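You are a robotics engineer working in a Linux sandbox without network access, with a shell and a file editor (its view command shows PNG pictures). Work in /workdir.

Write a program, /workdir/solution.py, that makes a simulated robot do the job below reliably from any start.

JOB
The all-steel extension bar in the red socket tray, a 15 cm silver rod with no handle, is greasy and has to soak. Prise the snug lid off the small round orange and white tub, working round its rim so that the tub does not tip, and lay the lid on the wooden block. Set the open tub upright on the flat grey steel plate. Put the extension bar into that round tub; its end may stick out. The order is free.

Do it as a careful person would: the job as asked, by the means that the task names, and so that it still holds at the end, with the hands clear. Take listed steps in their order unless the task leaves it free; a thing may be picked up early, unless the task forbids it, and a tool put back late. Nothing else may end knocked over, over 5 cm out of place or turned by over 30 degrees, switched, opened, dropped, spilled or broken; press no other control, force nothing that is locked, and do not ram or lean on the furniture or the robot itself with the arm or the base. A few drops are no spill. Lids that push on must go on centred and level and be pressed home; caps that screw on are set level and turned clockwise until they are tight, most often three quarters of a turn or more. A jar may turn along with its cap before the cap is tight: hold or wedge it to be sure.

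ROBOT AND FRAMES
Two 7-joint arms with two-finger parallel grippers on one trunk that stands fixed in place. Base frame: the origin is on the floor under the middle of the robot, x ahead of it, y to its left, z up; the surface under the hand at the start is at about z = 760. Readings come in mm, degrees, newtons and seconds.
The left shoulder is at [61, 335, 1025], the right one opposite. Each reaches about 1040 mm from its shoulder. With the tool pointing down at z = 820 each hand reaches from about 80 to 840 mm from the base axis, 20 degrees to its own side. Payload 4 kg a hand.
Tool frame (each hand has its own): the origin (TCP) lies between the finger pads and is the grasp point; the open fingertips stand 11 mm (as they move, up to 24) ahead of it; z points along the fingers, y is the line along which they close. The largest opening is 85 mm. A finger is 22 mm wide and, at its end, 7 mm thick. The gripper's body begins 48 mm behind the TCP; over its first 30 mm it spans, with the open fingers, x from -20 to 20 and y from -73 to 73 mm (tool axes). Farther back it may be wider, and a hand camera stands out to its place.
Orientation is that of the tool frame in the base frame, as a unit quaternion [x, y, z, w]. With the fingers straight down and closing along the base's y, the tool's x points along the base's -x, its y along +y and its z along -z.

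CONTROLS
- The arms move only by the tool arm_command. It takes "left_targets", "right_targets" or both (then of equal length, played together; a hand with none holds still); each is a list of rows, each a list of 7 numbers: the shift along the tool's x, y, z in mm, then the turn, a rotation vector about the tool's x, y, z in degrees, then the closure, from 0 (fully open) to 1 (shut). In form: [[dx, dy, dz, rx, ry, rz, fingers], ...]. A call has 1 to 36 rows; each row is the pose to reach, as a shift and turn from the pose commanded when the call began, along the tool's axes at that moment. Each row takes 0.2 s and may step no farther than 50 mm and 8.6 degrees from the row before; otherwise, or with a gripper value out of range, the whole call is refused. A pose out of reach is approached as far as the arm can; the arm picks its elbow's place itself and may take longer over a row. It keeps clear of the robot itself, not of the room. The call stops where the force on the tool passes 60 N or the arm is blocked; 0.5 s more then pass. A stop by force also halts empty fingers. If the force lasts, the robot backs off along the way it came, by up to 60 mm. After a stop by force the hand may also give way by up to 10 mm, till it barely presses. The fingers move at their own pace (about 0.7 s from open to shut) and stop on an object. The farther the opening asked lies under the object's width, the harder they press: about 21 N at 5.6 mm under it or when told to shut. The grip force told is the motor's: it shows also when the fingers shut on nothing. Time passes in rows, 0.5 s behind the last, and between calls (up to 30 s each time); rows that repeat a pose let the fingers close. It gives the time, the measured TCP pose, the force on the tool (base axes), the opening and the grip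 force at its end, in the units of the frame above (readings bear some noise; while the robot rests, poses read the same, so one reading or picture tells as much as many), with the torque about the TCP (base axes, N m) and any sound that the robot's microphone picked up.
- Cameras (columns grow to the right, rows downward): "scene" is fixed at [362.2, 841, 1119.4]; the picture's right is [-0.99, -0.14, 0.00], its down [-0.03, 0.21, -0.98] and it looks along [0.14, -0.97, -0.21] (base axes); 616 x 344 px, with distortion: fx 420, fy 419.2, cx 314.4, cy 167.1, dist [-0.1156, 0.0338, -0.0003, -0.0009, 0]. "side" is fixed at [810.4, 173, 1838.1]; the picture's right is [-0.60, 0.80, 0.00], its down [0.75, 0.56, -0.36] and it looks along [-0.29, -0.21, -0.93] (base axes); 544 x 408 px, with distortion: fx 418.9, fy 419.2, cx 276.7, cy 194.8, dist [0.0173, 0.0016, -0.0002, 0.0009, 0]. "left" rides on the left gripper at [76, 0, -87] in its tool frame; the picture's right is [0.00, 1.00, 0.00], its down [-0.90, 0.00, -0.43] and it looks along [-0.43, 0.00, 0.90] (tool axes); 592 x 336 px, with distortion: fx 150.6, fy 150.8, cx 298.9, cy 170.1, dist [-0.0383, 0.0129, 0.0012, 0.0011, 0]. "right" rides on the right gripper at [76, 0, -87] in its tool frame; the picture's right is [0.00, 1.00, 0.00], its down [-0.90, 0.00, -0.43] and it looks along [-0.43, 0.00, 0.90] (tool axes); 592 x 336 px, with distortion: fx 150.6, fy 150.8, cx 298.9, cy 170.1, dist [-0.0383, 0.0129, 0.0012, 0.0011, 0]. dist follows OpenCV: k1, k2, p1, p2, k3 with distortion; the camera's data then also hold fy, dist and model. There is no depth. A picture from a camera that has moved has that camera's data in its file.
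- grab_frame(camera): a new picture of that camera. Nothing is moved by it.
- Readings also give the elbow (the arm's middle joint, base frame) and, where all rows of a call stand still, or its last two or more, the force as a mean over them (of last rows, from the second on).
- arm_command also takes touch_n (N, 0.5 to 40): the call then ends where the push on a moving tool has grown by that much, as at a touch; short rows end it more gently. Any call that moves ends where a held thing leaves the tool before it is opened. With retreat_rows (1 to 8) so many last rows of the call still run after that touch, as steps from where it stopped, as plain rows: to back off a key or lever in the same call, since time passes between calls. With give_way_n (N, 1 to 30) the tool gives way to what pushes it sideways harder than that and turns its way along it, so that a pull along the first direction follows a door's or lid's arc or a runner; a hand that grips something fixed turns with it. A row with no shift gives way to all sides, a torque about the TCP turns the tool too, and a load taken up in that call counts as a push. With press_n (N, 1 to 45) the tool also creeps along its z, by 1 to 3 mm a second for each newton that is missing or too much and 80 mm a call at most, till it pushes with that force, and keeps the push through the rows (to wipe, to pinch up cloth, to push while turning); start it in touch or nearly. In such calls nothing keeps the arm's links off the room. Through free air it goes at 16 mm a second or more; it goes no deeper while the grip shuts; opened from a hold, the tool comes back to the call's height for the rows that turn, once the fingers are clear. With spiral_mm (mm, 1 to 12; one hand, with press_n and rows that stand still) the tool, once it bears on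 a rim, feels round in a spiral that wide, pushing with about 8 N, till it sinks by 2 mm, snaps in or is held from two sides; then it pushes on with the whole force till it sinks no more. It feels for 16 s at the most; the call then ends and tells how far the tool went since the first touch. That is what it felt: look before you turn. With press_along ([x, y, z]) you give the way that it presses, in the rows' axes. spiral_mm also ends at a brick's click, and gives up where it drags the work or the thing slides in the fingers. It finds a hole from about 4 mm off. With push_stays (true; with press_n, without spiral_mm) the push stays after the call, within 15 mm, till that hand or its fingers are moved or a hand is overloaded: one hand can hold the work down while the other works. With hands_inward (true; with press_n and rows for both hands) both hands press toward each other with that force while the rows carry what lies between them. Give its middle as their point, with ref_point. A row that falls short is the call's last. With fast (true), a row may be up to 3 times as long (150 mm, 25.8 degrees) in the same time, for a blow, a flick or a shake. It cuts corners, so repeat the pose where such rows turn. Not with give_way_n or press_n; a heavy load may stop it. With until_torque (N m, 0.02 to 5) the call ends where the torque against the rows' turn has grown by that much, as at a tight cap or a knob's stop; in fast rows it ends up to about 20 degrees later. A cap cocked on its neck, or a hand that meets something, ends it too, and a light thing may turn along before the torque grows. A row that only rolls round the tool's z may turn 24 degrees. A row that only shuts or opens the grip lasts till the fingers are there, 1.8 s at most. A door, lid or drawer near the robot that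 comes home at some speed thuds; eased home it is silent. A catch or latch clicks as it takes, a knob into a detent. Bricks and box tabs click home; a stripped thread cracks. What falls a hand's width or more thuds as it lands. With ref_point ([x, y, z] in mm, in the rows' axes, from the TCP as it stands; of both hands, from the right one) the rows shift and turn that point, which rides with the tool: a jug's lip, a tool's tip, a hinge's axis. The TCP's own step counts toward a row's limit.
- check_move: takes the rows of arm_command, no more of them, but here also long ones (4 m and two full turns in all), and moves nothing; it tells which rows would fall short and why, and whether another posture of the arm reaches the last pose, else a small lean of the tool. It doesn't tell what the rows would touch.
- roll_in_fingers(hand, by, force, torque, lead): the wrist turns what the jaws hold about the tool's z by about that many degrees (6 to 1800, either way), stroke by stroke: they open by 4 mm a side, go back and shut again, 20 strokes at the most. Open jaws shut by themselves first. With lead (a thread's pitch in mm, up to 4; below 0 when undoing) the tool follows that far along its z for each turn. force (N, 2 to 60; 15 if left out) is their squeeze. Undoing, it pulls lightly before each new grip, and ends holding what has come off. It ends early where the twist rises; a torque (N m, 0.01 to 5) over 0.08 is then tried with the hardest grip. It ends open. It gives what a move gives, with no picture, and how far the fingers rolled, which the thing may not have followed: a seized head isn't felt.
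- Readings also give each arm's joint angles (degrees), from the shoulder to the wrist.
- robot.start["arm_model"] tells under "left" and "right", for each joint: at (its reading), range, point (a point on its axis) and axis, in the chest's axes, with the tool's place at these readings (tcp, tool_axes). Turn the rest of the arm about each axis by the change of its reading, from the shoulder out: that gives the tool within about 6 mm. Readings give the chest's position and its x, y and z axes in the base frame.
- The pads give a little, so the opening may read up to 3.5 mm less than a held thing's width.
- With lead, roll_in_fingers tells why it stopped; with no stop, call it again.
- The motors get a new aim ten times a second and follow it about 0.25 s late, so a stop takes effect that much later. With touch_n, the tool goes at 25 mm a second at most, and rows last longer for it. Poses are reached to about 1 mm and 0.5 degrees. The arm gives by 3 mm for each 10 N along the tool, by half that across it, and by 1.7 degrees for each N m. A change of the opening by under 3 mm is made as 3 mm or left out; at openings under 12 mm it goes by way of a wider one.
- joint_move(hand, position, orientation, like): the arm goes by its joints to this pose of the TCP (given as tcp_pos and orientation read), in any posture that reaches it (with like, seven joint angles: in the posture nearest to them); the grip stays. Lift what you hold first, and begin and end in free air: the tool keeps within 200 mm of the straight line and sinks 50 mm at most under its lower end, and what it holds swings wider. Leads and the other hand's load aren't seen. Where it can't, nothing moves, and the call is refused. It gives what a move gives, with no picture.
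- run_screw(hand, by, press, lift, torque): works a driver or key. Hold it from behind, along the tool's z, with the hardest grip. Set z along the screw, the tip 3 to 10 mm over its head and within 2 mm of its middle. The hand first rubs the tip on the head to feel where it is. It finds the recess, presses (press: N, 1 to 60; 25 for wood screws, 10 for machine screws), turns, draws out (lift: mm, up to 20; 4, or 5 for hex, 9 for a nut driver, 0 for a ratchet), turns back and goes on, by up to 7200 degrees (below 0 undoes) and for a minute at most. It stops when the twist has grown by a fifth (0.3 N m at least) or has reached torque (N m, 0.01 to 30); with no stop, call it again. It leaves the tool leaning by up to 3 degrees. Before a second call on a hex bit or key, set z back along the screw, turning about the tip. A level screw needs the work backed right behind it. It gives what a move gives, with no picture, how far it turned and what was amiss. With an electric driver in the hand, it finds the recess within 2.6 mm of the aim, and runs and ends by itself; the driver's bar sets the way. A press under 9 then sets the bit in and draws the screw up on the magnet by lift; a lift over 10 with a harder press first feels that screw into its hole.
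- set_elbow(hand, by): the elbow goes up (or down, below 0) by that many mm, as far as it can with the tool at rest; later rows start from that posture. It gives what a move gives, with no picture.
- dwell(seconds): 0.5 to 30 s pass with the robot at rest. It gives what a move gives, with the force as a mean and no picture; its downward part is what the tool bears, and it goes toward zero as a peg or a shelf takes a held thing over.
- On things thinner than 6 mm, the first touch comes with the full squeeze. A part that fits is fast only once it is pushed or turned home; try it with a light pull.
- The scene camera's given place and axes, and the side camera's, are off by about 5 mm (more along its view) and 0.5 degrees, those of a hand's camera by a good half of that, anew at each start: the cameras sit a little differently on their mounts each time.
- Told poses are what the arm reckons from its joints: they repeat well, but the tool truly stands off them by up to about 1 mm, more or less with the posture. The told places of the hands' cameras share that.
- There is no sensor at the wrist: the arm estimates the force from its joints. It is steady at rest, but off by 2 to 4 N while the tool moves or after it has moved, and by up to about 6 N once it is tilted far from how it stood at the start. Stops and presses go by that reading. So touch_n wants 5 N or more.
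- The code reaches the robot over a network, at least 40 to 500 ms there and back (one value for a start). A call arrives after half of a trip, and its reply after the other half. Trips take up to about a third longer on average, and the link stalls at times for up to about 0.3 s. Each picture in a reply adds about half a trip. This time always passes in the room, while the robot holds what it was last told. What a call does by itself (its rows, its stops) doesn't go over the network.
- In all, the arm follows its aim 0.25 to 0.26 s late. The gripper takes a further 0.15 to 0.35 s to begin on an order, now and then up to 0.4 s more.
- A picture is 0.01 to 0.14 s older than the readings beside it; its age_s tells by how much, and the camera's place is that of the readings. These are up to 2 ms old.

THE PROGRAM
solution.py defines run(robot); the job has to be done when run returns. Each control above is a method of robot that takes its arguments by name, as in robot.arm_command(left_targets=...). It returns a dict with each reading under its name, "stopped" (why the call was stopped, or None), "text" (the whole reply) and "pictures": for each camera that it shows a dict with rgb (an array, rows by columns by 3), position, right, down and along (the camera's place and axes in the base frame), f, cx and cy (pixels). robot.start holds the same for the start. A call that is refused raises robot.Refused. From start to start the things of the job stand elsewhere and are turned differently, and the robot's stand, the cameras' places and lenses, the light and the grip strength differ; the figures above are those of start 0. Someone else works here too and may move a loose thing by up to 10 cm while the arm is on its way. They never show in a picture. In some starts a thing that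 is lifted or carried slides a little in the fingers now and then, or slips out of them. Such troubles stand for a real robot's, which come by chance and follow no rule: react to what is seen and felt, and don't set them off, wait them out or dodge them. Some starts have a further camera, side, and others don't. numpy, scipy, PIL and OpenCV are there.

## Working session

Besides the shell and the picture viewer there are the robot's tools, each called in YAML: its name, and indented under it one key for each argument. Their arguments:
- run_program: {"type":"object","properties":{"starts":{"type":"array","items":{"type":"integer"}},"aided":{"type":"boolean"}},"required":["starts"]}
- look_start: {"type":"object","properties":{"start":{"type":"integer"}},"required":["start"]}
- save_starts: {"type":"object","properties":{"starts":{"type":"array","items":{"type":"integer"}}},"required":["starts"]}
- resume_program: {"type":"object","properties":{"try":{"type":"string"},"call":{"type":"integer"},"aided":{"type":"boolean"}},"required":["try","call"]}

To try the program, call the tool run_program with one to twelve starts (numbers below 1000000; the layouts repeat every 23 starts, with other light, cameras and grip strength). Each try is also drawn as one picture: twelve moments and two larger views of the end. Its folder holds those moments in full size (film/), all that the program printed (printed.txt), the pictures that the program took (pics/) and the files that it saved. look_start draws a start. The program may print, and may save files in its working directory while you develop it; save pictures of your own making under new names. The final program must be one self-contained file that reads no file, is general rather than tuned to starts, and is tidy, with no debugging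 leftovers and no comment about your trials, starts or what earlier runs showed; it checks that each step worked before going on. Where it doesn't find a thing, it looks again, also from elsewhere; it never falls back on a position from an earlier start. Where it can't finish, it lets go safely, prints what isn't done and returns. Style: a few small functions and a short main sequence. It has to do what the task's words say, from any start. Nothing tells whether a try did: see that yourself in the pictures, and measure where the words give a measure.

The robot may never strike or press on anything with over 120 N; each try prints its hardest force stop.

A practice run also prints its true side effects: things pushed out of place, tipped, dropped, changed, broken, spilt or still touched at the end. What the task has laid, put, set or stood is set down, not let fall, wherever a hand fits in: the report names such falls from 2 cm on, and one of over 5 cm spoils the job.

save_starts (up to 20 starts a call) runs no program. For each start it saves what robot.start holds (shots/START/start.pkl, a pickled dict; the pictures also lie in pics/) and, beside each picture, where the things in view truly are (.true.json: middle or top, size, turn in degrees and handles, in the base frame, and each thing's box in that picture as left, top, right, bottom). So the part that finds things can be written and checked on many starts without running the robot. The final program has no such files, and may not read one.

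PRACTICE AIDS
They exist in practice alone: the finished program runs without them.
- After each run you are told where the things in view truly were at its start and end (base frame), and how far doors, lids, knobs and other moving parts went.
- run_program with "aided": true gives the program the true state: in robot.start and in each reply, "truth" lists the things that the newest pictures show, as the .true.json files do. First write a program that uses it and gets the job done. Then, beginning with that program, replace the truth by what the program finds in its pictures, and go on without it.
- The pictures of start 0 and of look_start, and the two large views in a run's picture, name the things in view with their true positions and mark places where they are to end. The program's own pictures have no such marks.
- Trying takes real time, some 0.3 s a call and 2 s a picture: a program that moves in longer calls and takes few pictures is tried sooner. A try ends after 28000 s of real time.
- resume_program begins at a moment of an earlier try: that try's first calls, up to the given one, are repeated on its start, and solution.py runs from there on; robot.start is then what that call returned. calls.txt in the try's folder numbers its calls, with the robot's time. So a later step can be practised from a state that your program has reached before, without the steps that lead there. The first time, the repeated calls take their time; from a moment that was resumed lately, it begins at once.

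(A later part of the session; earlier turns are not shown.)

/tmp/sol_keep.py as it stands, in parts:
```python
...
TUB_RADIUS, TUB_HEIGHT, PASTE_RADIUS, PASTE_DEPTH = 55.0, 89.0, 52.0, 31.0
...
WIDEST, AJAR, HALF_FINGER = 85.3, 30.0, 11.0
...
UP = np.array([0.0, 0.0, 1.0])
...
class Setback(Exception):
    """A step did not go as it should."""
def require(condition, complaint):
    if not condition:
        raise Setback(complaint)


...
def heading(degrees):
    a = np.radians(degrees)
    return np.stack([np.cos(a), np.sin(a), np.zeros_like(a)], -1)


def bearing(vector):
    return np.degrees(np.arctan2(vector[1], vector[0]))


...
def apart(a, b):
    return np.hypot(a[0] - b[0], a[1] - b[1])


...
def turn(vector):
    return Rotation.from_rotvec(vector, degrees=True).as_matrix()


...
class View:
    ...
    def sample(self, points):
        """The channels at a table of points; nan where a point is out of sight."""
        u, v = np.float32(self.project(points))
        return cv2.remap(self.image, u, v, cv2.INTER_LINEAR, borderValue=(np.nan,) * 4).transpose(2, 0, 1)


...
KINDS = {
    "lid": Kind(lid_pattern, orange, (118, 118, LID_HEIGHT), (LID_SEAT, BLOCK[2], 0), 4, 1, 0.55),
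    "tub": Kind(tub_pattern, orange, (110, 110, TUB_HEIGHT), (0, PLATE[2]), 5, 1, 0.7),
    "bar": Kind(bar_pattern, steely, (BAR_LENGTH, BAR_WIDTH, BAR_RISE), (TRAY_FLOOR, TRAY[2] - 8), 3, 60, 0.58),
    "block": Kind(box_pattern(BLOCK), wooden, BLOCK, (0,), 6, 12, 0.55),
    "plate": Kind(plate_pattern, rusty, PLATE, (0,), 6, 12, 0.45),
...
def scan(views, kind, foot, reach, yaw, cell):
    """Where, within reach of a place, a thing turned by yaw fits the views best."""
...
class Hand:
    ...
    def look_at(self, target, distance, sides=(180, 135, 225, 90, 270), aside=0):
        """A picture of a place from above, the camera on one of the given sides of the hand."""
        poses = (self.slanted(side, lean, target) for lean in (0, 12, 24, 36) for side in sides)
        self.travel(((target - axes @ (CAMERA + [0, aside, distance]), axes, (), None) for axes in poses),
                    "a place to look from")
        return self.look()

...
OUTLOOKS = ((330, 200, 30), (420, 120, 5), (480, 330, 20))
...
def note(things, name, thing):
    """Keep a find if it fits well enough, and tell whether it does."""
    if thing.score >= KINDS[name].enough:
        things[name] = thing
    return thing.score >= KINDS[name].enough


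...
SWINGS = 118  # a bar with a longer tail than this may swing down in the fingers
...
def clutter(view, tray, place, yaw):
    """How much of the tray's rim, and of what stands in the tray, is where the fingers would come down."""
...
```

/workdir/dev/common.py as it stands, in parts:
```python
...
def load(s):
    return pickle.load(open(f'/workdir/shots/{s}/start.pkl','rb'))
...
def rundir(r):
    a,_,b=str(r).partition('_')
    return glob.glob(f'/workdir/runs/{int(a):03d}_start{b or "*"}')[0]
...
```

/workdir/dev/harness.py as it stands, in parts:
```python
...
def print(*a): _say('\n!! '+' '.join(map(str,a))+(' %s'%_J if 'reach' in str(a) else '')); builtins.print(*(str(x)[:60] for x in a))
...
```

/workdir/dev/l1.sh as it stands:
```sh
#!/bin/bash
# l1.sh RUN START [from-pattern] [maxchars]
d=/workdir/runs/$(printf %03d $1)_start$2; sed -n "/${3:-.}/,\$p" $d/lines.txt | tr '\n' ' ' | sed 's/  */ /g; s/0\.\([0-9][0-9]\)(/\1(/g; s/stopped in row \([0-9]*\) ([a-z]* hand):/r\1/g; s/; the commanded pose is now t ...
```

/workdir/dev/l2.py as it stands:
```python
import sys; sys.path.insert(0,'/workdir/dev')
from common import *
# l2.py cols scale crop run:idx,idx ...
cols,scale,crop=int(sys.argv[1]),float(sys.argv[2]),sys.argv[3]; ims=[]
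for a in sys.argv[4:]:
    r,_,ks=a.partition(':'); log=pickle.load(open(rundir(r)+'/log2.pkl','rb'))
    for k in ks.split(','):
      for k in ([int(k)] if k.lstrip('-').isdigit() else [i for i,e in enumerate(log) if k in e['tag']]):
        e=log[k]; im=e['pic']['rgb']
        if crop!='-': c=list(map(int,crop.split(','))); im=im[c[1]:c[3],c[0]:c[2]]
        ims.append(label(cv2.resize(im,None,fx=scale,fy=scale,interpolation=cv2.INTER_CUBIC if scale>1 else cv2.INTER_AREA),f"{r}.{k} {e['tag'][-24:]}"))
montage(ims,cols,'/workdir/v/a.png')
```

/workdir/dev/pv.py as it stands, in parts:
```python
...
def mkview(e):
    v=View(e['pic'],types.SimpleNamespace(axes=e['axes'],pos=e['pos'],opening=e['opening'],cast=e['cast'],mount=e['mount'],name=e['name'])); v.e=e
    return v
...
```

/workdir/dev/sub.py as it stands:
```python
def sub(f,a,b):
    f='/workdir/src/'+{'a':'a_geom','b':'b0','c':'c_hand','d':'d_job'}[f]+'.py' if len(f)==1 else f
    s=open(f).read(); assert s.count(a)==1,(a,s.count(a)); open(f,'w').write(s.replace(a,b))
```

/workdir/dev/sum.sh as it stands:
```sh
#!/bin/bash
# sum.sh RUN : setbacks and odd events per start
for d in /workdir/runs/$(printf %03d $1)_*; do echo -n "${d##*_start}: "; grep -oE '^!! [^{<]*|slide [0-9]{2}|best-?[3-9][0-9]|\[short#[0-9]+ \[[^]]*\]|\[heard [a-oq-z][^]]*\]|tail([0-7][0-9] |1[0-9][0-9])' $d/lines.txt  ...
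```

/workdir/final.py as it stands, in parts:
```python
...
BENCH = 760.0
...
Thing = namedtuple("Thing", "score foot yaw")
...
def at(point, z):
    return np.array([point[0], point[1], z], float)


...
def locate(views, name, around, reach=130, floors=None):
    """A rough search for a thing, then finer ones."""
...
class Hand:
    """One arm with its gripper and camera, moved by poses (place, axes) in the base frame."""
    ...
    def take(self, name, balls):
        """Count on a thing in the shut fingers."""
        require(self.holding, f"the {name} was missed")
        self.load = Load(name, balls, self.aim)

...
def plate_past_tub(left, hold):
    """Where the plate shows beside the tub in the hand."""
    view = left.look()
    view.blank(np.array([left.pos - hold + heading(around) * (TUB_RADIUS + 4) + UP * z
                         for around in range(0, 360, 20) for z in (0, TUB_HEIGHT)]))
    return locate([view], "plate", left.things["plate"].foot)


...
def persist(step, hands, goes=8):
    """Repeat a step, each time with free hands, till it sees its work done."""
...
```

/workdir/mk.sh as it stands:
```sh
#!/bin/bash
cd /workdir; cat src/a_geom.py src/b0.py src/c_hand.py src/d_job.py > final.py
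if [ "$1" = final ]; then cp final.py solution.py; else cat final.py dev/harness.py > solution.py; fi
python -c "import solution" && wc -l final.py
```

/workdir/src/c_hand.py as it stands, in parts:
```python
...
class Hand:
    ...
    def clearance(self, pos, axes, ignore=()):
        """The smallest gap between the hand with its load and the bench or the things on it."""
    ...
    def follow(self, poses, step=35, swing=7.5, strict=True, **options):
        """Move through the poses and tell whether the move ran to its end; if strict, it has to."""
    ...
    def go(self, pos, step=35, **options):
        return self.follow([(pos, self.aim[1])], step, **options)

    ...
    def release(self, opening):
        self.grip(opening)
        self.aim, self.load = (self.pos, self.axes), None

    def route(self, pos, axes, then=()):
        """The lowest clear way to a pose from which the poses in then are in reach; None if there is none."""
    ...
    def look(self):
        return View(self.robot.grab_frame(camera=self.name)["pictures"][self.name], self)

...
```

View /workdir/v/a.png

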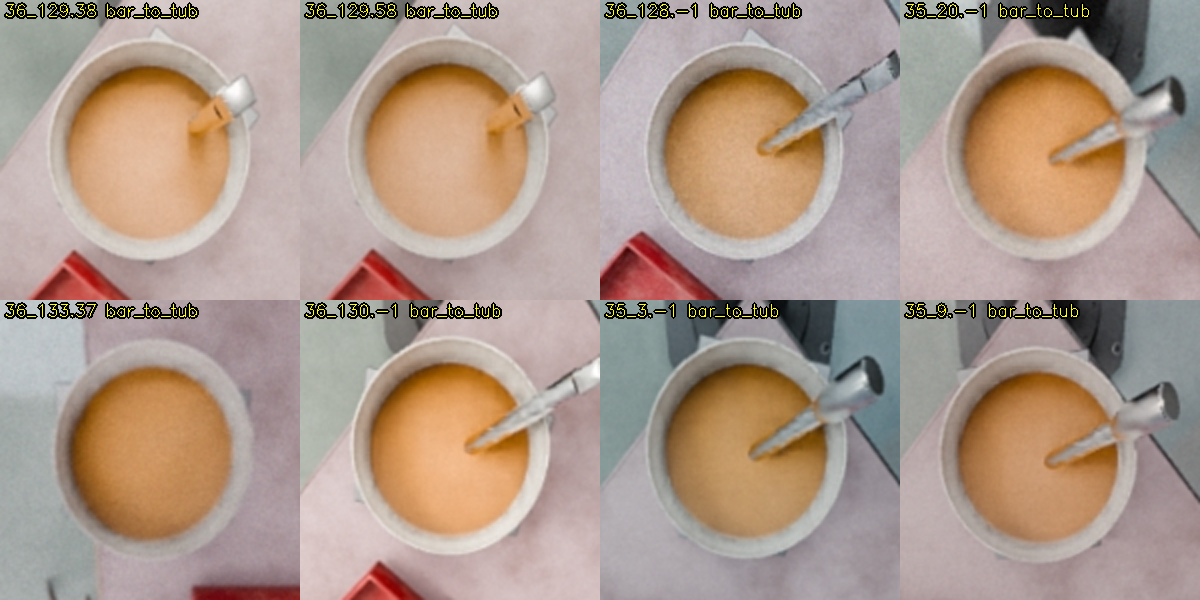

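```bash
cd /workdir && python - <<'EOF'
import sys; sys.path.insert(0,'dev')
from sub import sub
# bar in tub
sub('d','''    rings = heading(np.arange(0.0, 360, 3)) * np.arange(36, 47, 2)[:, None, None]
    ring = view.sample(tub + UP * (TUB_HEIGHT - PASTE_DEPTH) + rings)[:3].mean(1)
    return np.nanmax(abs(ring - (np.roll(ring, 8, 1) + np.roll(ring, -8, 1)) / 2).sum(0)) > 0.85
''','''    def blemish(radius):
        rings = heading(np.arange(0.0, 360, 3)) * (radius + np.arange(-5, 6, 2))[:, None, None]
        ring = view.sample(tub + UP * (TUB_HEIGHT - PASTE_DEPTH) + rings)[:3].mean(1)
        return np.nanmax(abs(ring - (np.roll(ring, 8, 1) + np.roll(ring, -8, 1)) / 2).sum(0))

    return blemish(35) > 0.45 or blemish(41) > 0.85
''')
# work area
sub('d','''def search(views''','''def among(place, things):
    """Whether a place lies among the things found; what stands farther out is unknown."""
    corners = [(thing.foot + turn(UP * thing.yaw) @ np.multiply(KINDS[name].size, (x, y, 0)))[:2]
               for name, thing in things.items() for x, y in product((-0.5, 0.5), repeat=2)]
    return cv2.pointPolygonTest(cv2.convexHull(np.float32(corners)), tuple(place[:2]), True) > -60


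def search(views''')
sub('d','''    things = hand.things
    guess = things.get(name)
    for outlook in (*OUTLOOKS, None):
        for _ in range(3 if guess else 0):
            view =''','''    things, guess = hand.things, hand.things[name]
    for outlook in (*OUTLOOKS, None):
        for _ in range(3):
            if guess.score < 0.72 and not among(guess.foot, things):
                break
            view =''')
sub('d','''            if note(things, name, found) and apart(found.foot, guess.foot) < 30:''','''            if apart(found.foot, guess.foot) < 30 and note(things, name, found):''')
# slid tub
sub('d','''    """Where the plate shows beside the tub in the hand."""
    view = left.look()
''','''    """Make sure that the tub hangs level in the hand, and tell where the plate shows beside it."""
    view = left.look()
    require(scan([view], KINDS["tub"], left.pos - hold, 12, 0, 3).score > 0.45, "the tub has slid in the fingers")
''')
sub('c','''            self.follow(self.route(pos + UP * 30, axes) or [self.aim], 20, strict=False)
''','''            above = pos + UP * np.clip(self.pos[2] - pos[2], 30, 90)
            self.follow(self.route(above, axes) or [self.aim], 20, strict=False)
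''')
sub('c','''        if self.load:
            self.release(AJAR)
        if self.clearance(*self.aim) < 30:
            self.go(self.pos - self.axes[:, 2] * 50, 10, strict=False)
''','''        if self.load or self.clearance(*self.aim) < 30:
            self.release(AJAR if self.load else self.asked)
            self.go(self.pos - self.axes[:, 2] * 50, 10, strict=False)
''')
# dip
sub('d','''    options, pitch = [], np.degrees(np.arccos(57 / max(length, 93)) + np.arcsin(along[2]))
''','''    across = 42 if length > SWINGS else 57
    options, pitch = [], np.degrees(np.arccos(across / max(length, 93)) + np.arcsin(along[2]))
''')
sub('d','''    right.go(pos - UP * 20, 5, strict=False, touch_n=6)
    require(''','''    for force in (6, 8):
        if right.holding and right.pos[2] > pos[2] + 45:
            right.go(pos - UP * 20, 5, strict=False, touch_n=force)
    require(''')
# pick
sub('d','''        cost = (400 * clutter(view, right.things["tray"], held + inward * lean / 2, bearing(along))
                + abs(offset - 18) / 2 + lean / 2 + 8 * (sense < 0) - 60 * along[2])
''','''        crowd = sum(clutter(view, right.things["tray"], held + inward * by, bearing(along)) for by in (0, lean * 0.6))
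        cost = (200 * crowd + 60 * sum(apart(held, place) < 10 for place in right.balked)
                + abs(offset - 18) / 2 + lean / 2 + 8 * (sense < 0) - 60 * along[2])
''')
sub('d','''            options.append((cost, (pos + UP * 65, axes,''','''            options.append((cost, (pos - axes[:, 2] * 68, axes,''')
sub('d','''    require(right.go(pos, 8, strict=False, touch_n=10) or right.pos[2] < pos[2] + 4, "the fingers met something")
''','''    if not right.go(pos, 8, strict=False, touch_n=10) and right.pos[2] > pos[2] + 4:
        right.balked.append(held)
        raise Setback("the fingers met something")
''')
sub('c','''        self.load = None

    pos =''','''        self.load, self.balked = None, []

    pos =''')
sub('d','goes=8','goes=12')
EOF
awk 'length>120' src/*.py; ./mk.sh; sed -n '/def let_go/,/^$/p' src/c_hand.py
```

```text
931 final.py
    def let_go(self):
        """Set down what is held where it came from, and draw the hand back."""
        if self.load and self.holding:
            pos, axes = self.load.source
            above = pos + UP * np.clip(self.pos[2] - pos[2], 30, 90)
            self.follow(self.route(above, axes) or [self.aim], 20, strict=False)
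            self.go(at(self.aim[0], pos[2]), 5, strict=False, touch_n=14)
        elif self.load:
            lost = self.things[self.load.name]
            middle = self.pos + self.axes @ np.mean(self.load.balls, axis=0)[:3]
            self.things[self.load.name] = lost._replace(foot=at(middle, lost.foot[2]))
        if self.load or self.clearance(*self.aim) < 30:
            self.release(AJAR if self.load else self.asked)
            self.go(self.pos - self.axes[:, 2] * 50, 10, strict=False)
```

```bash
cd /workdir && python - <<'EOF'
import sys; sys.path.insert(0,'dev')
from sub import sub
sub('c','''        if self.load or self.clearance(*self.aim) < 30:
            self.release(AJAR if self.load else self.asked)
            self.go(self.pos - self.axes[:, 2] * 50, 10, strict=False)
''','''        hemmed_in = self.load or self.clearance(*self.aim) < 30
        if self.load:
            self.release(AJAR)
        if hemmed_in:
            self.go(self.pos - self.axes[:, 2] * 50, 10, strict=False)
''')
sub('d','''                break
            view = hand.look_at(guess''','''                break
            note(things, name, guess)
            view = hand.look_at(guess''')
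EOF
./mk.sh
```

```text
934 final.py
```

run_program:
  starts: [129,131,133]
  aided: true

```text
start 129: the program ran to its end; ended at 253 s after 152 calls; force stops 0; side effects: none; picture: runs/040_start129/film.png
truly, at the start (base frame, mm): lid middle [643.0, 214.0, 848.0], turned 92.0 degrees; oak bench block middle [788.0, 325.0, 790.0], turned -177.0 degrees; hand cleaner tub middle [643.0, 214.0, 805.0], turned 92.0 degrees; surface plate middle [435.0, -83.0, 777.0], turned -34.0 degrees; extension bar middle [785.0, -262.0, 773.0], turned 135.0 degrees; drive socket middle [663.0, -172.0, 786.0], turned 45.0 degrees; drive socket middle [658.0, -218.0, 786.0], turned 45.0 degrees; drive socket middle [654.0, -265.0, 786.0], turned 45.0 degrees; drive socket middle [726.0, -235.0, 785.0], turned 45.0 degrees; drive socket middle [722.0, -282.0, 785.0], turned 45.0 degrees; drive socket middle [718.0, -329.0, 784.0], turned 45.0 degrees
truly, at the end (base frame, mm): lid middle [786.0, 324.0, 825.0], turned 134.0 degrees; oak bench block middle [788.0, 325.0, 790.0], turned -177.0 degrees; hand cleaner tub middle [434.0, -86.0, 839.0], turned 89.0 degrees; surface plate middle [435.0, -83.0, 777.0], turned -34.0 degrees; extension bar middle [420.0, -63.0, 864.0], turned 119.0 degrees
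Done.

start 131: the program ran to its end; ended at 291 s after 179 calls; force stops 0; side effects: none; picture: runs/040_start131/film.png
truly, at the start (base frame, mm): lid middle [584.0, 202.0, 848.0], turned -164.0 degrees; oak bench block middle [791.0, 453.0, 790.0], turned -34.0 degrees; hand cleaner tub middle [584.0, 202.0, 805.0], turned -164.0 degrees; surface plate middle [409.0, 36.0, 777.0], turned -14.0 degrees; extension bar middle [785.0, -191.0, 773.0], turned 135.0 degrees; drive socket middle [663.0, -101.0, 786.0], turned 45.0 degrees; drive socket middle [658.0, -148.0, 786.0], turned 45.0 degrees; drive socket middle [654.0, -195.0, 786.0], turned 45.0 degrees
truly, at the end (base frame, mm): lid middle [791.0, 454.0, 825.0], turned -112.0 degrees; oak bench block middle [791.0, 453.0, 790.0], turned -34.0 degrees; hand cleaner tub middle [408.0, 35.0, 839.0], turned -166.0 degrees; surface plate middle [409.0, 36.0, 777.0], turned -14.0 degrees; extension bar middle [394.0, 56.0, 863.0], turned 120.0 degrees
Setback: the bar is not well in the fingers
Done.

start 133: the program ran to its end; ended at 239 s after 145 calls; force stops 0; side effects: none; picture: runs/040_start133/film.png
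truly, at the start (base frame, mm): lid middle [316.0, -9.0, 848.0], turned 147.0 degrees; oak bench block middle [406.0, 289.0, 790.0], turned -25.0 degrees; hand cleaner tub middle [316.0, -9.0, 805.0], turned 147.0 degrees; surface plate middle [404.0, -296.0, 777.0], turned 88.0 degrees; extension bar middle [790.0, -130.0, 773.0], turned 180.0 degrees; castor wheel middle [610.0, 220.0, 816.0], turned 89.0 degrees; drive socket middle [640.0, -153.0, 786.0], turned 90.0 degrees; grey tub middle [760.0, 220.0, 840.0], turned 90.0 degrees; drive socket middle [670.0, -189.0, 786.0], turned 90.0 degrees; pipe elbow middle [760.0, 220.0, 789.0], turned 91.0 degrees
truly, at the end (base frame, mm): lid middle [406.0, 292.0, 825.0], turned -174.0 degrees; oak bench block middle [406.0, 289.0, 790.0], turned -25.0 degrees; hand cleaner tub middle [405.0, -297.0, 839.0], turned 146.0 degrees; surface plate middle [404.0, -296.0, 777.0], turned 88.0 degrees; extension bar middle [392.0, -279.0, 861.0], turned 121.0 degrees
Done.
```

```bash
cd /workdir && cat > dev/mkres.py <<'EOF'
# mkres.py RUN_START step [view index of tub grip]: solution.py that goes on from a resumed moment
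import sys; sys.path.insert(0,'/workdir/dev')
from pv import *
run_,step=sys.argv[1:3]; log=pickle.load(open(rundir(run_)+'/log2.pkl','rb'))
views=[mkview(dict(e,mount=np.zeros(3))) for e in log[:4]]; things={}
for name in("lid","block","plate","tray","bin"): things[name]=search(views,name,things)
things['tub']=things['lid']._replace(foot=at(things['lid'].foot,BENCH)); things['bar']=locate(views,'bar',things['tray'].foot,240,[4])
things['lid']=Thing(1,things['block'].foot+UP*60,0)
if step=='bar': things['tub']=Thing(1,things['plate'].foot+UP*34,0)
cal={e['name']:(e['cast'].tolist(),e['mount'].tolist()) for e in log}
model=load(0)['arm_model']; rs={h:float(np.sign(np.dot(model[h]['axis'][6],model[h]['tool_axes'][2]))) for h in cal}
extra=''
if len(sys.argv)>3:
    e=log[int(sys.argv[3])]
    extra=f'''
    left=hands[0]; src=np.array({e['pos'].tolist()}),np.array({e['axes'].tolist()}); hold=src[0]-things['tub'].foot
    left.asked=0; left.take("tub", [(*src[1].T @ (heading(around) * 40 - hold - UP * 5), 10) for around in range(0, 360, 45)]); left.load=left.load._replace(source=src)
    try: plate_past_tub(left,left.axes@src[1].T@hold)
    except Setback as t: print('Setback:',t)
'''
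s=open('/workdir/final.py').read()+open('/workdir/dev/harness.py').read()+f'''
def _run(robot):
    things={{k:Thing(s,np.array(f),y) for k,(s,f,y) in {({k:(float(t.score),t.foot.tolist(),float(t.yaw)) for k,t in things.items()})}.items()}}
    hands=[]
    for name,(cast,mount) in sorted({cal}.items()):
        h=Hand.__new__(Hand); h.robot,h.name,h.things,h.reply=robot,name,things,robot.dwell(seconds=.5); h.side=1 if name=='left' else -1
        h.shoulder=np.array([61.,335.*h.side,1025.]); h.roll_sense={rs}[name]; h.cast,h.mount=np.array(cast),np.array(mount)
        h.aim,h.asked,h.heard,h.load,h.balked=(h.pos,h.axes),min(h.opening,85),'',None,[]; hands.append(h)
{extra}
    print([persist(f,hands) for f in {'(tub_to_plate,withdraw)' if step=='tub' else '(bar_to_tub,withdraw)'}])
'''
open('/workdir/solution.py','w').write(s)
EOF
python dev/mkres.py 36_131 tub 25 && python -c "import solution"
```

```text
(no output)
```

resume_program:
  try: "036_start131"
  call: 126
  aided: true

```text
start 131: the program ran to its end; ended at 254 s after 36 calls; force stops 0; side effects: none; picture: runs/041_start131/film.png
truly, at the start (base frame, mm): lid middle [584.0, 202.0, 848.0], turned -164.0 degrees; oak bench block middle [791.0, 453.0, 790.0], turned -34.0 degrees; hand cleaner tub middle [584.0, 202.0, 805.0], turned -164.0 degrees; surface plate middle [409.0, 36.0, 777.0], turned -14.0 degrees; extension bar middle [785.0, -191.0, 773.0], turned 135.0 degrees; drive socket middle [663.0, -101.0, 786.0], turned 45.0 degrees; drive socket middle [658.0, -148.0, 786.0], turned 45.0 degrees; drive socket middle [654.0, -195.0, 786.0], turned 45.0 degrees
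truly, at the end (base frame, mm): lid middle [791.0, 453.0, 825.0], turned -111.0 degrees; oak bench block middle [791.0, 453.0, 790.0], turned -34.0 degrees; hand cleaner tub middle [408.0, 34.0, 839.0], turned -169.0 degrees; surface plate middle [409.0, 36.0, 777.0], turned -14.0 degrees; extension bar middle [785.0, -191.0, 773.0], turned 135.0 degrees
Setback: the tub has slid in the fingers
[True, True]
```

```bash
cd /workdir && dev/l1.sh 41 131; python dev/mkres.py 36_133 bar && python -c "import solution"
```

```text
!! Setback: the tub has slid in the fingers {tub 551,219,839 t34} {tub 580,202,805 t0} [stop#6 r13 the force on the tool changed] <tub_to_plate #8 213s> tub1:93(-2,-1^0) plate2:76(0,-3) <grip_wall #14 219s> tub3:93(0,-2^0) tub4:77(1,-4^0) {tub 575,203,820 t5} op 4.8 [15, 34, 5, 94, -3, 51, 111] <set_tub #22 230s> {tub 498,127,878 t5} plate5:77(-1,-3) {tub 405,36,878 t5} plate6:36(-54,-74) {tub 408,34,840 t2} <tub_to_plate #31 245s> tub7:86(-4,-1^34) !! [True, True] calls 36 checks 7 
```

resume_program:
  try: "036_start133"
  call: 131
  aided: true

```text
start 133: the program ran to its end; ended at 277 s after 42 calls; force stops 0; side effects: none; picture: runs/042_start133/film.png
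truly, at the start (base frame, mm): lid middle [316.0, -9.0, 848.0], turned 147.0 degrees; oak bench block middle [406.0, 289.0, 790.0], turned -25.0 degrees; hand cleaner tub middle [316.0, -9.0, 805.0], turned 147.0 degrees; surface plate middle [404.0, -296.0, 777.0], turned 88.0 degrees; extension bar middle [790.0, -130.0, 773.0], turned 180.0 degrees; castor wheel middle [610.0, 220.0, 816.0], turned 89.0 degrees; drive socket middle [640.0, -153.0, 786.0], turned 90.0 degrees; grey tub middle [760.0, 220.0, 840.0], turned 90.0 degrees; drive socket middle [670.0, -189.0, 786.0], turned 90.0 degrees; pipe elbow middle [760.0, 220.0, 789.0], turned 91.0 degrees
truly, at the end (base frame, mm): lid middle [406.0, 292.0, 825.0], turned -174.0 degrees; oak bench block middle [406.0, 289.0, 790.0], turned -25.0 degrees; hand cleaner tub middle [407.0, -296.0, 839.0], turned 145.0 degrees; surface plate middle [404.0, -296.0, 777.0], turned 88.0 degrees; extension bar middle [391.0, -273.0, 864.0], turned 120.0 degrees
[True, True]
```

```bash
cd /workdir && dev/l1.sh 42 133; python dev/mkres.py 36_129 bar && python -c "import solution"
```

```text
<bar_to_tub #3 218s> tub0:95(-1,-1^34) bar2:87(4,0) bar3:88(3,0) <pick_bar #13 229s> bar4:80(7,2) bar5:88(4,0) fix z772 s0 err[-4 0 -1] opts96 best-54 tail134 {bar 855,-112,845 t10} op 11.1 [-1, 67, -58, 49, 62, 65, 150] <dip_bar #27 249s> {bar 724,-222,966 t19} {bar 498,-391,1000 t26} tub7:95(-1,-2^34) {bar 403,-294,978 t77} {bar 403,-295,873 t76} [stop#34 r24 the force on the tool change] {bar 391,-273,864 t55} <bar_to_tub #36 267s> tub8:93(-1,-1^34) !! [True, True] calls 42 checks 10 
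```

resume_program:
  try: "036_start129"
  call: 136
  aided: true

```text
start 129: the program ran to its end; ended at 286 s after 41 calls; force stops 0; side effects: none; picture: runs/043_start129/film.png
truly, at the start (base frame, mm): lid middle [643.0, 214.0, 848.0], turned 92.0 degrees; oak bench block middle [788.0, 325.0, 790.0], turned -177.0 degrees; hand cleaner tub middle [643.0, 214.0, 805.0], turned 92.0 degrees; surface plate middle [435.0, -83.0, 777.0], turned -34.0 degrees; extension bar middle [785.0, -262.0, 773.0], turned 135.0 degrees; drive socket middle [663.0, -172.0, 786.0], turned 45.0 degrees; drive socket middle [658.0, -218.0, 786.0], turned 45.0 degrees; drive socket middle [654.0, -265.0, 786.0], turned 45.0 degrees; drive socket middle [726.0, -235.0, 785.0], turned 45.0 degrees; drive socket middle [722.0, -282.0, 785.0], turned 45.0 degrees; drive socket middle [718.0, -329.0, 784.0], turned 45.0 degrees
truly, at the end (base frame, mm): lid middle [788.0, 323.0, 825.0], turned 134.0 degrees; oak bench block middle [788.0, 325.0, 790.0], turned -177.0 degrees; hand cleaner tub middle [435.0, -86.0, 839.0], turned 91.0 degrees; surface plate middle [435.0, -83.0, 777.0], turned -34.0 degrees; extension bar middle [422.0, -61.0, 864.0], turned 116.0 degrees
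[True, True]
```

```bash
cd /workdir && dev/l1.sh 43 129; dev/l1.sh 40 131 '<pick_bar'
```

```text
<bar_to_tub #3 231s> tub0:81(-2,0^34) bar2:85(5,-4) bar3:83(1,-2) <pick_bar #13 242s> bar4:84(6,-2) bar5:84(6,-4) fix z772 s0 err[-7 -1 -1] opts96 best-62 tail138 {bar 840,-289,844 t1} op 11.3 [13, 61, -1, 41, 19, 66, 117] <dip_bar #26 259s> {bar 727,-248,994 t7} {bar 522,-168,1023 t19} tub7:92(-1,0^34) {bar 432,-84,988 t76} {bar 432,-84,873 t75} [stop#33 r26 the force on the tool change] {bar 422,-61,864 t56} <bar_to_tub #35 278s> tub8:83(-1,-1^34) !! [True, True] calls 41 checks 9 
<pick_bar #124 214s> bar27:63(1,0) bar28:78(1,0) fix z772 s0 err[-1 -1 -1] opts96 best18 {bar 733,-114,773 t9} {bar 718,-123,773 t12} tail2 !! Setback: the bar is not well in the fingers {bar 718,-122,804 t12} {bar 718,-122,773 t12} <bar_to_tub #141 237s> tub30:89(-3,-1^34) bar32:54(18,-16) bar33:81(1,1) <pick_bar #151 249s> bar34:69(1,0) bar35:75(2,0) fix z772 s0 err[-1 -1 -1] opts96 best17 tail92 {bar 720,-121,843 t10} op 11.3 [14, 63, -18, 36, 16, 81, 110] <dip_bar #164 266s> {bar 471,-31,949 t10} tub37:85(-2,0^34) {bar 395,56,969 t53} {bar 395,56,863 t53} [stop#170 r24 the force on the tool change] <bar_to_tub #173 282s> tub38:88(-3,-1^34) !! Done. calls 179 checks 38 
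```

```bash
cd /workdir && ./mk.sh && rm -rf src_bak_035 && cp -r src src_bak_044
```

```text
934 final.py
```

run_program:
  starts: [139,140,141,142,143,144,145,146,147,148,149,150]

```text
start 139: the program ran to its end; ended at 284 s after 150 calls; force stops 0; side effects: none; picture: runs/044_start139/film.png
truly, at the start (base frame, mm): lid middle [507.0, 167.0, 848.0], turned 62.0 degrees; oak bench block middle [706.0, 387.0, 790.0], turned 53.0 degrees; hand cleaner tub middle [507.0, 167.0, 805.0], turned 62.0 degrees; surface plate middle [329.0, -12.0, 777.0], turned -117.0 degrees; extension bar middle [749.0, -226.0, 773.0], turned 135.0 degrees; drive socket middle [627.0, -137.0, 786.0], turned 45.0 degrees; drive socket middle [623.0, -183.0, 786.0], turned 45.0 degrees; drive socket middle [619.0, -230.0, 786.0], turned 45.0 degrees; drive socket middle [691.0, -200.0, 785.0], turned 45.0 degrees; drive socket middle [687.0, -247.0, 785.0], turned 45.0 degrees
truly, at the end (base frame, mm): lid middle [702.0, 385.0, 825.0], turned -175.0 degrees; oak bench block middle [706.0, 387.0, 790.0], turned 53.0 degrees; hand cleaner tub middle [326.0, -12.0, 839.0], turned 60.0 degrees; surface plate middle [329.0, -12.0, 777.0], turned -117.0 degrees; extension bar middle [313.0, 8.0, 862.0], turned 119.0 degrees
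Done.

start 140: the program ran to its end; ended at 318 s after 173 calls; force stops 0; side effects: none; picture: runs/044_start140/film.png
truly, at the start (base frame, mm): lid middle [304.0, -48.0, 848.0], turned 106.0 degrees; oak bench block middle [320.0, 288.0, 790.0], turned 27.0 degrees; hand cleaner tub middle [304.0, -48.0, 805.0], turned 106.0 degrees; surface plate middle [333.0, -267.0, 777.0], turned -86.0 degrees; extension bar middle [790.0, -130.0, 773.0], turned 180.0 degrees; castor wheel middle [610.0, 220.0, 816.0], turned 89.0 degrees; drive socket middle [640.0, -153.0, 786.0], turned 90.0 degrees; drive socket middle [670.0, -189.0, 786.0], turned 90.0 degrees
truly, at the end (base frame, mm): lid middle [320.0, 289.0, 825.0], turned 88.0 degrees; oak bench block middle [320.0, 288.0, 790.0], turned 28.0 degrees; hand cleaner tub middle [328.0, -266.0, 839.0], turned 106.0 degrees; surface plate middle [333.0, -267.0, 777.0], turned -86.0 degrees; extension bar middle [315.0, -247.0, 862.0], turned 120.0 degrees
Setback: the bar is not well in the fingers
Done.

start 141: the program ran to its end; ended at 337 s after 163 calls; force stops 0; side effects: none; picture: runs/044_start141/film.png
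truly, at the start (base frame, mm): lid middle [610.0, 249.0, 848.0], turned -146.0 degrees; oak bench block middle [704.0, 399.0, 790.0], turned 52.0 degrees; hand cleaner tub middle [610.0, 249.0, 805.0], turned -146.0 degrees; surface plate middle [335.0, -6.0, 777.0], turned -11.0 degrees; extension bar middle [749.0, -226.0, 773.0], turned 135.0 degrees
truly, at the end (base frame, mm): lid middle [702.0, 399.0, 825.0], turned -37.0 degrees; oak bench block middle [704.0, 399.0, 790.0], turned 52.0 degrees; hand cleaner tub middle [335.0, -6.0, 839.0], turned -152.0 degrees; surface plate middle [335.0, -6.0, 777.0], turned -11.0 degrees; extension bar middle [321.0, 14.0, 862.0], turned 120.0 degrees
Setback: the left hand was stopped (stopped in row 6 (left hand): the
Done.

start 142: the program ran to its end; ended at 286 s after 148 calls; force stops 0; side effects: none; picture: runs/044_start142/film.png
truly, at the start (base frame, mm): lid middle [522.0, 221.0, 848.0], turned -130.0 degrees; oak bench block middle [671.0, 373.0, 790.0], turned -132.0 degrees; hand cleaner tub middle [522.0, 221.0, 805.0], turned -130.0 degrees; surface plate middle [415.0, 69.0, 777.0], turned 136.0 degrees; extension bar middle [785.0, -191.0, 773.0], turned 135.0 degrees; drive socket middle [663.0, -101.0, 786.0], turned 45.0 degrees; drive socket middle [658.0, -148.0, 786.0], turned 45.0 degrees
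truly, at the end (base frame, mm): lid middle [670.0, 370.0, 825.0], turned -36.0 degrees; oak bench block middle [671.0, 373.0, 790.0], turned -132.0 degrees; hand cleaner tub middle [418.0, 66.0, 839.0], turned -127.0 degrees; surface plate middle [415.0, 69.0, 777.0], turned 136.0 degrees; extension bar middle [405.0, 88.0, 863.0], turned 120.0 degrees
Done.

start 143: the program ran to its end; ended at 276 s after 163 calls; force stops 0; side effects: none; picture: runs/044_start143/film.png
truly, at the start (base frame, mm): lid middle [624.0, 148.0, 848.0], turned 67.0 degrees; oak bench block middle [727.0, 346.0, 790.0], turned -28.0 degrees; hand cleaner tub middle [624.0, 148.0, 805.0], turned 67.0 degrees; surface plate middle [344.0, -66.0, 777.0], turned -134.0 degrees; extension bar middle [750.0, -297.0, 773.0], turned 135.0 degrees
truly, at the end (base frame, mm): lid middle [729.0, 351.0, 825.0], turned 96.0 degrees; oak bench block middle [727.0, 346.0, 790.0], turned -28.0 degrees; hand cleaner tub middle [344.0, -63.0, 839.0], turned 66.0 degrees; surface plate middle [344.0, -66.0, 777.0], turned -134.0 degrees; extension bar middle [331.0, -44.0, 862.0], turned 120.0 degrees
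Done.

start 144: the program ran to its end; ended at 272 s after 155 calls; force stops 0; side effects: none; picture: runs/044_start144/film.png
truly, at the start (base frame, mm): lid middle [520.0, 147.0, 848.0], turned 62.0 degrees; oak bench block middle [682.0, 254.0, 790.0], turned -23.0 degrees; hand cleaner tub middle [520.0, 147.0, 805.0], turned 62.0 degrees; surface plate middle [359.0, 52.0, 777.0], turned -134.0 degrees; extension bar middle [785.0, -191.0, 773.0], turned 135.0 degrees; drive socket middle [658.0, -148.0, 786.0], turned 45.0 degrees; drive socket middle [654.0, -195.0, 786.0], turned 45.0 degrees; drive socket middle [663.0, -101.0, 786.0], turned 45.0 degrees; drive socket middle [726.0, -165.0, 785.0], turned 45.0 degrees; drive socket middle [722.0, -212.0, 785.0], turned 45.0 degrees; drive socket middle [718.0, -258.0, 784.0], turned 45.0 degrees
truly, at the end (base frame, mm): lid middle [682.0, 257.0, 825.0], turned 81.0 degrees; oak bench block middle [682.0, 254.0, 790.0], turned -23.0 degrees; hand cleaner tub middle [360.0, 52.0, 839.0], turned 61.0 degrees; surface plate middle [359.0, 52.0, 777.0], turned -134.0 degrees; extension bar middle [346.0, 71.0, 862.0], turned 119.0 degrees
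Done.

start 145: the program ran to its end; ended at 322 s after 176 calls; force stops 0; side effects: none; picture: runs/044_start145/film.png
truly, at the start (base frame, mm): lid middle [523.0, 237.0, 848.0], turned 112.0 degrees; oak bench block middle [758.0, 300.0, 790.0], turned 48.0 degrees; hand cleaner tub middle [523.0, 237.0, 805.0], turned 112.0 degrees; surface plate middle [438.0, 38.0, 777.0], turned -30.0 degrees; extension bar middle [750.0, -226.0, 773.0], turned 135.0 degrees
truly, at the end (base frame, mm): lid middle [756.0, 300.0, 825.0], turned -126.0 degrees; oak bench block middle [758.0, 300.0, 790.0], turned 48.0 degrees; hand cleaner tub middle [439.0, 34.0, 839.0], turned 115.0 degrees; surface plate middle [438.0, 38.0, 777.0], turned -30.0 degrees; extension bar middle [427.0, 54.0, 862.0], turned 119.0 degrees
Setback: the left hand was stopped (out of reach)
Setback: the fingers met something
Done.

start 146: the program ran to its end; ended at 245 s after 151 calls; force stops 0; side effects: none; picture: runs/044_start146/film.png
truly, at the start (base frame, mm): lid middle [534.0, 131.0, 848.0], turned 67.0 degrees; oak bench block middle [665.0, 348.0, 790.0], turned -6.0 degrees; hand cleaner tub middle [534.0, 131.0, 805.0], turned 67.0 degrees; surface plate middle [352.0, 20.0, 777.0], turned -145.0 degrees; extension bar middle [785.0, -191.0, 773.0], turned 135.0 degrees; drive socket middle [658.0, -148.0, 786.0], turned 45.0 degrees; drive socket middle [654.0, -195.0, 786.0], turned 45.0 degrees; drive socket middle [663.0, -101.0, 786.0], turned 45.0 degrees; drive socket middle [726.0, -165.0, 785.0], turned 45.0 degrees; drive socket middle [722.0, -212.0, 785.0], turned 45.0 degrees; drive socket middle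 [718.0, -258.0, 784.0], turned 45.0 degrees
truly, at the end (base frame, mm): lid middle [666.0, 347.0, 825.0], turned 117.0 degrees; oak bench block middle [665.0, 348.0, 790.0], turned -6.0 degrees; hand cleaner tub middle [350.0, 20.0, 839.0], turned 67.0 degrees; surface plate middle [352.0, 20.0, 777.0], turned -145.0 degrees; extension bar middle [336.0, 44.0, 864.0], turned 120.0 degrees
Done.

start 147: the program ran to its end; ended at 281 s after 151 calls; force stops 0; side effects: none; picture: runs/044_start147/film.png
truly, at the start (base frame, mm): lid middle [545.0, 200.0, 848.0], turned 156.0 degrees; oak bench block middle [692.0, 303.0, 790.0], turned -24.0 degrees; hand cleaner tub middle [545.0, 200.0, 805.0], turned 156.0 degrees; surface plate middle [344.0, 1.0, 777.0], turned -172.0 degrees; extension bar middle [750.0, -226.0, 773.0], turned 135.0 degrees
truly, at the end (base frame, mm): lid middle [691.0, 306.0, 825.0], turned 176.0 degrees; oak bench block middle [692.0, 303.0, 790.0], turned -24.0 degrees; hand cleaner tub middle [346.0, -1.0, 839.0], turned 155.0 degrees; surface plate middle [344.0, 1.0, 777.0], turned -173.0 degrees; extension bar middle [336.0, 21.0, 862.0], turned 119.0 degrees
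Done.

start 148: the program ran to its end; ended at 265 s after 148 calls; force stops 0; side effects: none; picture: runs/044_start148/film.png
truly, at the start (base frame, mm): lid middle [561.0, 149.0, 848.0], turned -175.0 degrees; oak bench block middle [738.0, 238.0, 790.0], turned 134.0 degrees; hand cleaner tub middle [561.0, 149.0, 805.0], turned -175.0 degrees; surface plate middle [423.0, -26.0, 777.0], turned -32.0 degrees; extension bar middle [785.0, -262.0, 773.0], turned 135.0 degrees; drive socket middle [663.0, -172.0, 786.0], turned 45.0 degrees; drive socket middle [658.0, -219.0, 786.0], turned 45.0 degrees; drive socket middle [654.0, -265.0, 786.0], turned 45.0 degrees
truly, at the end (base frame, mm): lid middle [738.0, 239.0, 825.0], turned -146.0 degrees; oak bench block middle [738.0, 238.0, 790.0], turned 134.0 degrees; hand cleaner tub middle [423.0, -27.0, 839.0], turned -173.0 degrees; surface plate middle [423.0, -26.0, 777.0], turned -32.0 degrees; extension bar middle [409.0, -8.0, 862.0], turned 120.0 degrees
Done.

start 149: the program ran to its end; ended at 287 s after 149 calls; force stops 0; side effects: none; picture: runs/044_start149/film.png
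truly, at the start (base frame, mm): lid middle [462.0, 73.0, 848.0], turned 42.0 degrees; oak bench block middle [690.0, 361.0, 790.0], turned 118.0 degrees; hand cleaner tub middle [462.0, 73.0, 805.0], turned 42.0 degrees; surface plate middle [351.0, -119.0, 777.0], turned 135.0 degrees; extension bar middle [714.0, -262.0, 773.0], turned 135.0 degrees; drive socket middle [592.0, -172.0, 786.0], turned 45.0 degrees; drive socket middle [588.0, -219.0, 786.0], turned 45.0 degrees; drive socket middle [583.0, -265.0, 786.0], turned 45.0 degrees; drive socket middle [655.0, -236.0, 785.0], turned 45.0 degrees; drive socket middle [651.0, -282.0, 785.0], turned 45.0 degrees
truly, at the end (base frame, mm): lid middle [685.0, 362.0, 825.0], turned 96.0 degrees; oak bench block middle [690.0, 361.0, 790.0], turned 118.0 degrees; hand cleaner tub middle [353.0, -120.0, 839.0], turned 44.0 degrees; surface plate middle [351.0, -119.0, 777.0], turned 135.0 degrees; extension bar middle [340.0, -102.0, 861.0], turned 120.0 degrees
Done.

start 150: the program ran to its end; ended at 352 s after 198 calls; force stops 0; side effects: none; picture: runs/044_start150/film.png
truly, at the start (base frame, mm): lid middle [486.0, 100.0, 848.0], turned -39.0 degrees; oak bench block middle [665.0, 241.0, 790.0], turned -11.0 degrees; hand cleaner tub middle [486.0, 100.0, 805.0], turned -39.0 degrees; surface plate middle [376.0, -48.0, 777.0], turned 110.0 degrees; extension bar middle [785.0, -262.0, 773.0], turned 135.0 degrees; drive socket middle [663.0, -172.0, 786.0], turned 45.0 degrees; drive socket middle [658.0, -219.0, 786.0], turned 45.0 degrees; drive socket middle [654.0, -265.0, 786.0], turned 45.0 degrees
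truly, at the end (base frame, mm): lid middle [666.0, 243.0, 825.0], turned 0.0 degrees; oak bench block middle [665.0, 241.0, 790.0], turned -11.0 degrees; hand cleaner tub middle [378.0, -50.0, 839.0], turned -37.0 degrees; surface plate middle [376.0, -48.0, 777.0], turned 110.0 degrees; extension bar middle [363.0, -30.0, 862.0], turned 120.0 degrees
Setback: the fingers met something
Setback: the right hand was stopped (stopped in row 7 (right hand): t
Done.
```

```bash
cd /workdir && dev/sum.sh 44
```

```text
139: Done. calls 150 checks 32|
140: the bar is not well in the fingers |Done. calls 173 checks 39|
141: [short#12 [ 63. -64. -84.]|left r6 slip|Done. calls 163 checks 37|
142: Done. calls 148 checks 31|
143: Done. calls 163 checks 31|
144: [short#87 [ -2.   1. -11.]|Done. calls 155 checks 32|
145: [short#86 [-34. -34. -10.]|the left hand was stopped (out of reach) |the fingers met something |Done. calls 176 checks 38|
146: Done. calls 151 checks 31|
147: Done. calls 151 checks 32|
148: Done. calls 148 checks 30|
149: Done. calls 149 checks 31|
150: the fingers met something |tail100|right r7 slip|Done. calls 198 checks 44|
```

```bash
cd /workdir && dev/l1.sh 44 141 . 500; dev/l1.sh 44 145 '<lay_lid' 900; dev/l1.sh 44 144 '<lay_lid' 600; dev/l1.sh 44 143 . 1100; grep -h . runs/044_start145/short.txt | cut -c1-200 | sed -n '3,8p'; python dev/l2.py 3 0.66 - 44_145:lay_lid 44_145:16 44_144:lay_lid 44_144:16
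```

```text
lid3:77(@607,248^83) block3:77(@703,398) plate3:60(@333,-10) tray3:82(@731,-206) bin3:73(@980,46) bar3:59(@751,-230) lid4:89(@609,248^83) <calibrate #11 25s> [short#12 [ 63. -64. -84.] time_s: 27.9 left_tcp_pos: [683.3, 246.0, 965.8] left_orientation: [-0.008, 1.0, 0.001, 0.001] left_] lid5:85(@609,249^83) lid6:85(@608,248^83) lid7:86(@609,248^83) lid8:87(@607,249^83) lid9:85(@609,248^83) lid10:85(@609,248^83) res0.5 block11:92(@704,398) <flank #39 80s> lid12:87(@609,247^83) side 90 [-31, 71, -3
<lay_lid #75 151s> block14:94(@757,300) slide 1 block15:82(@758,301) [short#86 [-34. -34. -10.] time_s: 178.8 left_tcp_pos: [723.5, 342.9, 932.5] left_orientation: [0.953, -0.276, 0.1, -0.072] lef] !! Setback: the left hand was stopped (out of reach) {'left': [-25, 69, -88, 62, -97, -90, 175], 'right': [-25, 12, -1, 74, 0, 92, 114]} lid16:78(@756,300^60) <tub_to_plate #92 190s> tub17:94(@520,236^0) plate18:81(@437,36) <grip_wall #98 197s> tub19:92(@521,237^0) tub20:75(@520,239^0) op 4.7 [-20, 61, -76, 88, -119, -78, -91] <set_tub #106 208s> plate21:81(@437,36) plate22:31(@328,56) <tub_to_plate #115 223s> tub23:94(@436,33^34) <bar_to_tub #118 225s> tub24:94(@437,34^34) bar26:82(@752,-226) <pick_bar #127 249s> bar27:69(@750,-224) bar28:77(@752,-226) fix z772 s0 opts96 best17 [stop#137 r9 the force on the tool changed] !! Setback: the fingers met something <bar_to_tub #138 265s> tub29:94(@4
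<lay_lid #75 145s> block14:91(@681,254) slide 0 block15:83(@682,254) lid16:78(@681,256^60) [short#87 [ -2. 1. -11.] time_s: 171.1 left_tcp_pos: [734.5, 200.5, 983.3] left_orientation: [0.381, 0.925, -0.002, 0.004] le] <tub_to_plate #87 171s> tub17:95(@519,146^0) plate18:60(@360,52) <grip_wall #93 176s> tub19:93(@520,145^0) tub20:80(@520,145^0) op 5.1 [23, 30, 3, 102, -2, 47, 101] <set_tub #104 194s> plate21:63(@359,50) plate22:30(@315,-35) [stop#111 r24 the force on the tool changed] <tub_to_plate #113 209s> tub23:88(@357,50^34) <bar_to_tub #116 211s> tub24:90(@358,50^34) bar26:85(@784,-191) b
lid3:84(@620,143^83) block3:87(@723,340) plate3:59(@340,-69) tray3:82(@730,-281) bin3:73(@976,-26) bar3:64(@749,-302) lid4:90(@625,144^83) <calibrate #11 20s> lid5:78(@622,146^83) lid6:81(@619,143^83) lid7:88(@625,144^83) lid8:93(@626,147^83) lid9:88(@625,150^83) lid10:89(@622,150^83) res0.9 block11:92(@726,346) <flank #37 56s> lid12:94(@623,149^83) side 100 [-27, 62, -6, 86, -65, 76, 57] room[-70, 70] <prise #47 74s> [heard pop] lid13:70(@625,148^83) <pinch_lid #81 135s> op 8.9 [-22, 56, -9, 88, -68, 73, 51] <lay_lid #88 153s> block14:91(@726,347) slide 0 block15:86(@726,347) lid16:79(@728,351^60) <tub_to_plate #98 173s> tub17:95(@625,146^0) plate18:76(@344,-63) <grip_wall #105 181s> tub19:93(@625,146^0) tub20:78(@625,146^0) op 4.9 [36, 44, 35, 81, -27, 62, 124] <set_tub #114 198s> plate21:78(@342,-65) plate22:37(@285,-142) [stop#121 r24 the force on the tool changed] <tub_to_plate #123 215s> tub23:94(@341,-63^34) <bar_to_tub #126 218s> tub24:94(@342,-63^34) bar26:83(@750,-298) <pick_bar #135 233s> bar27:68(@752,-295) bar28:77(@753,-298) fix z772 s0 opts96 best17 tail92 op 10.8 [0, 
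22 park right [-26, 12, -1, 74, 0, 92, 114]
74 park right [-26, 12, -1, 74, 0, 92, 115]
87 [-25, 69, -88, 62, -97, -90, 175] left hand would fall short: row 2, 3, 4 (row 2: joint 7 at its end (1 is at the shoulder); short by 24.0 mm and 29.0 degrees; another posture of the arm reaches th
120 park left [-26, 12, -2, 74, 0, 92, 114]
176 park right [-25, 12, 0, 74, 0, 92, 114]
```

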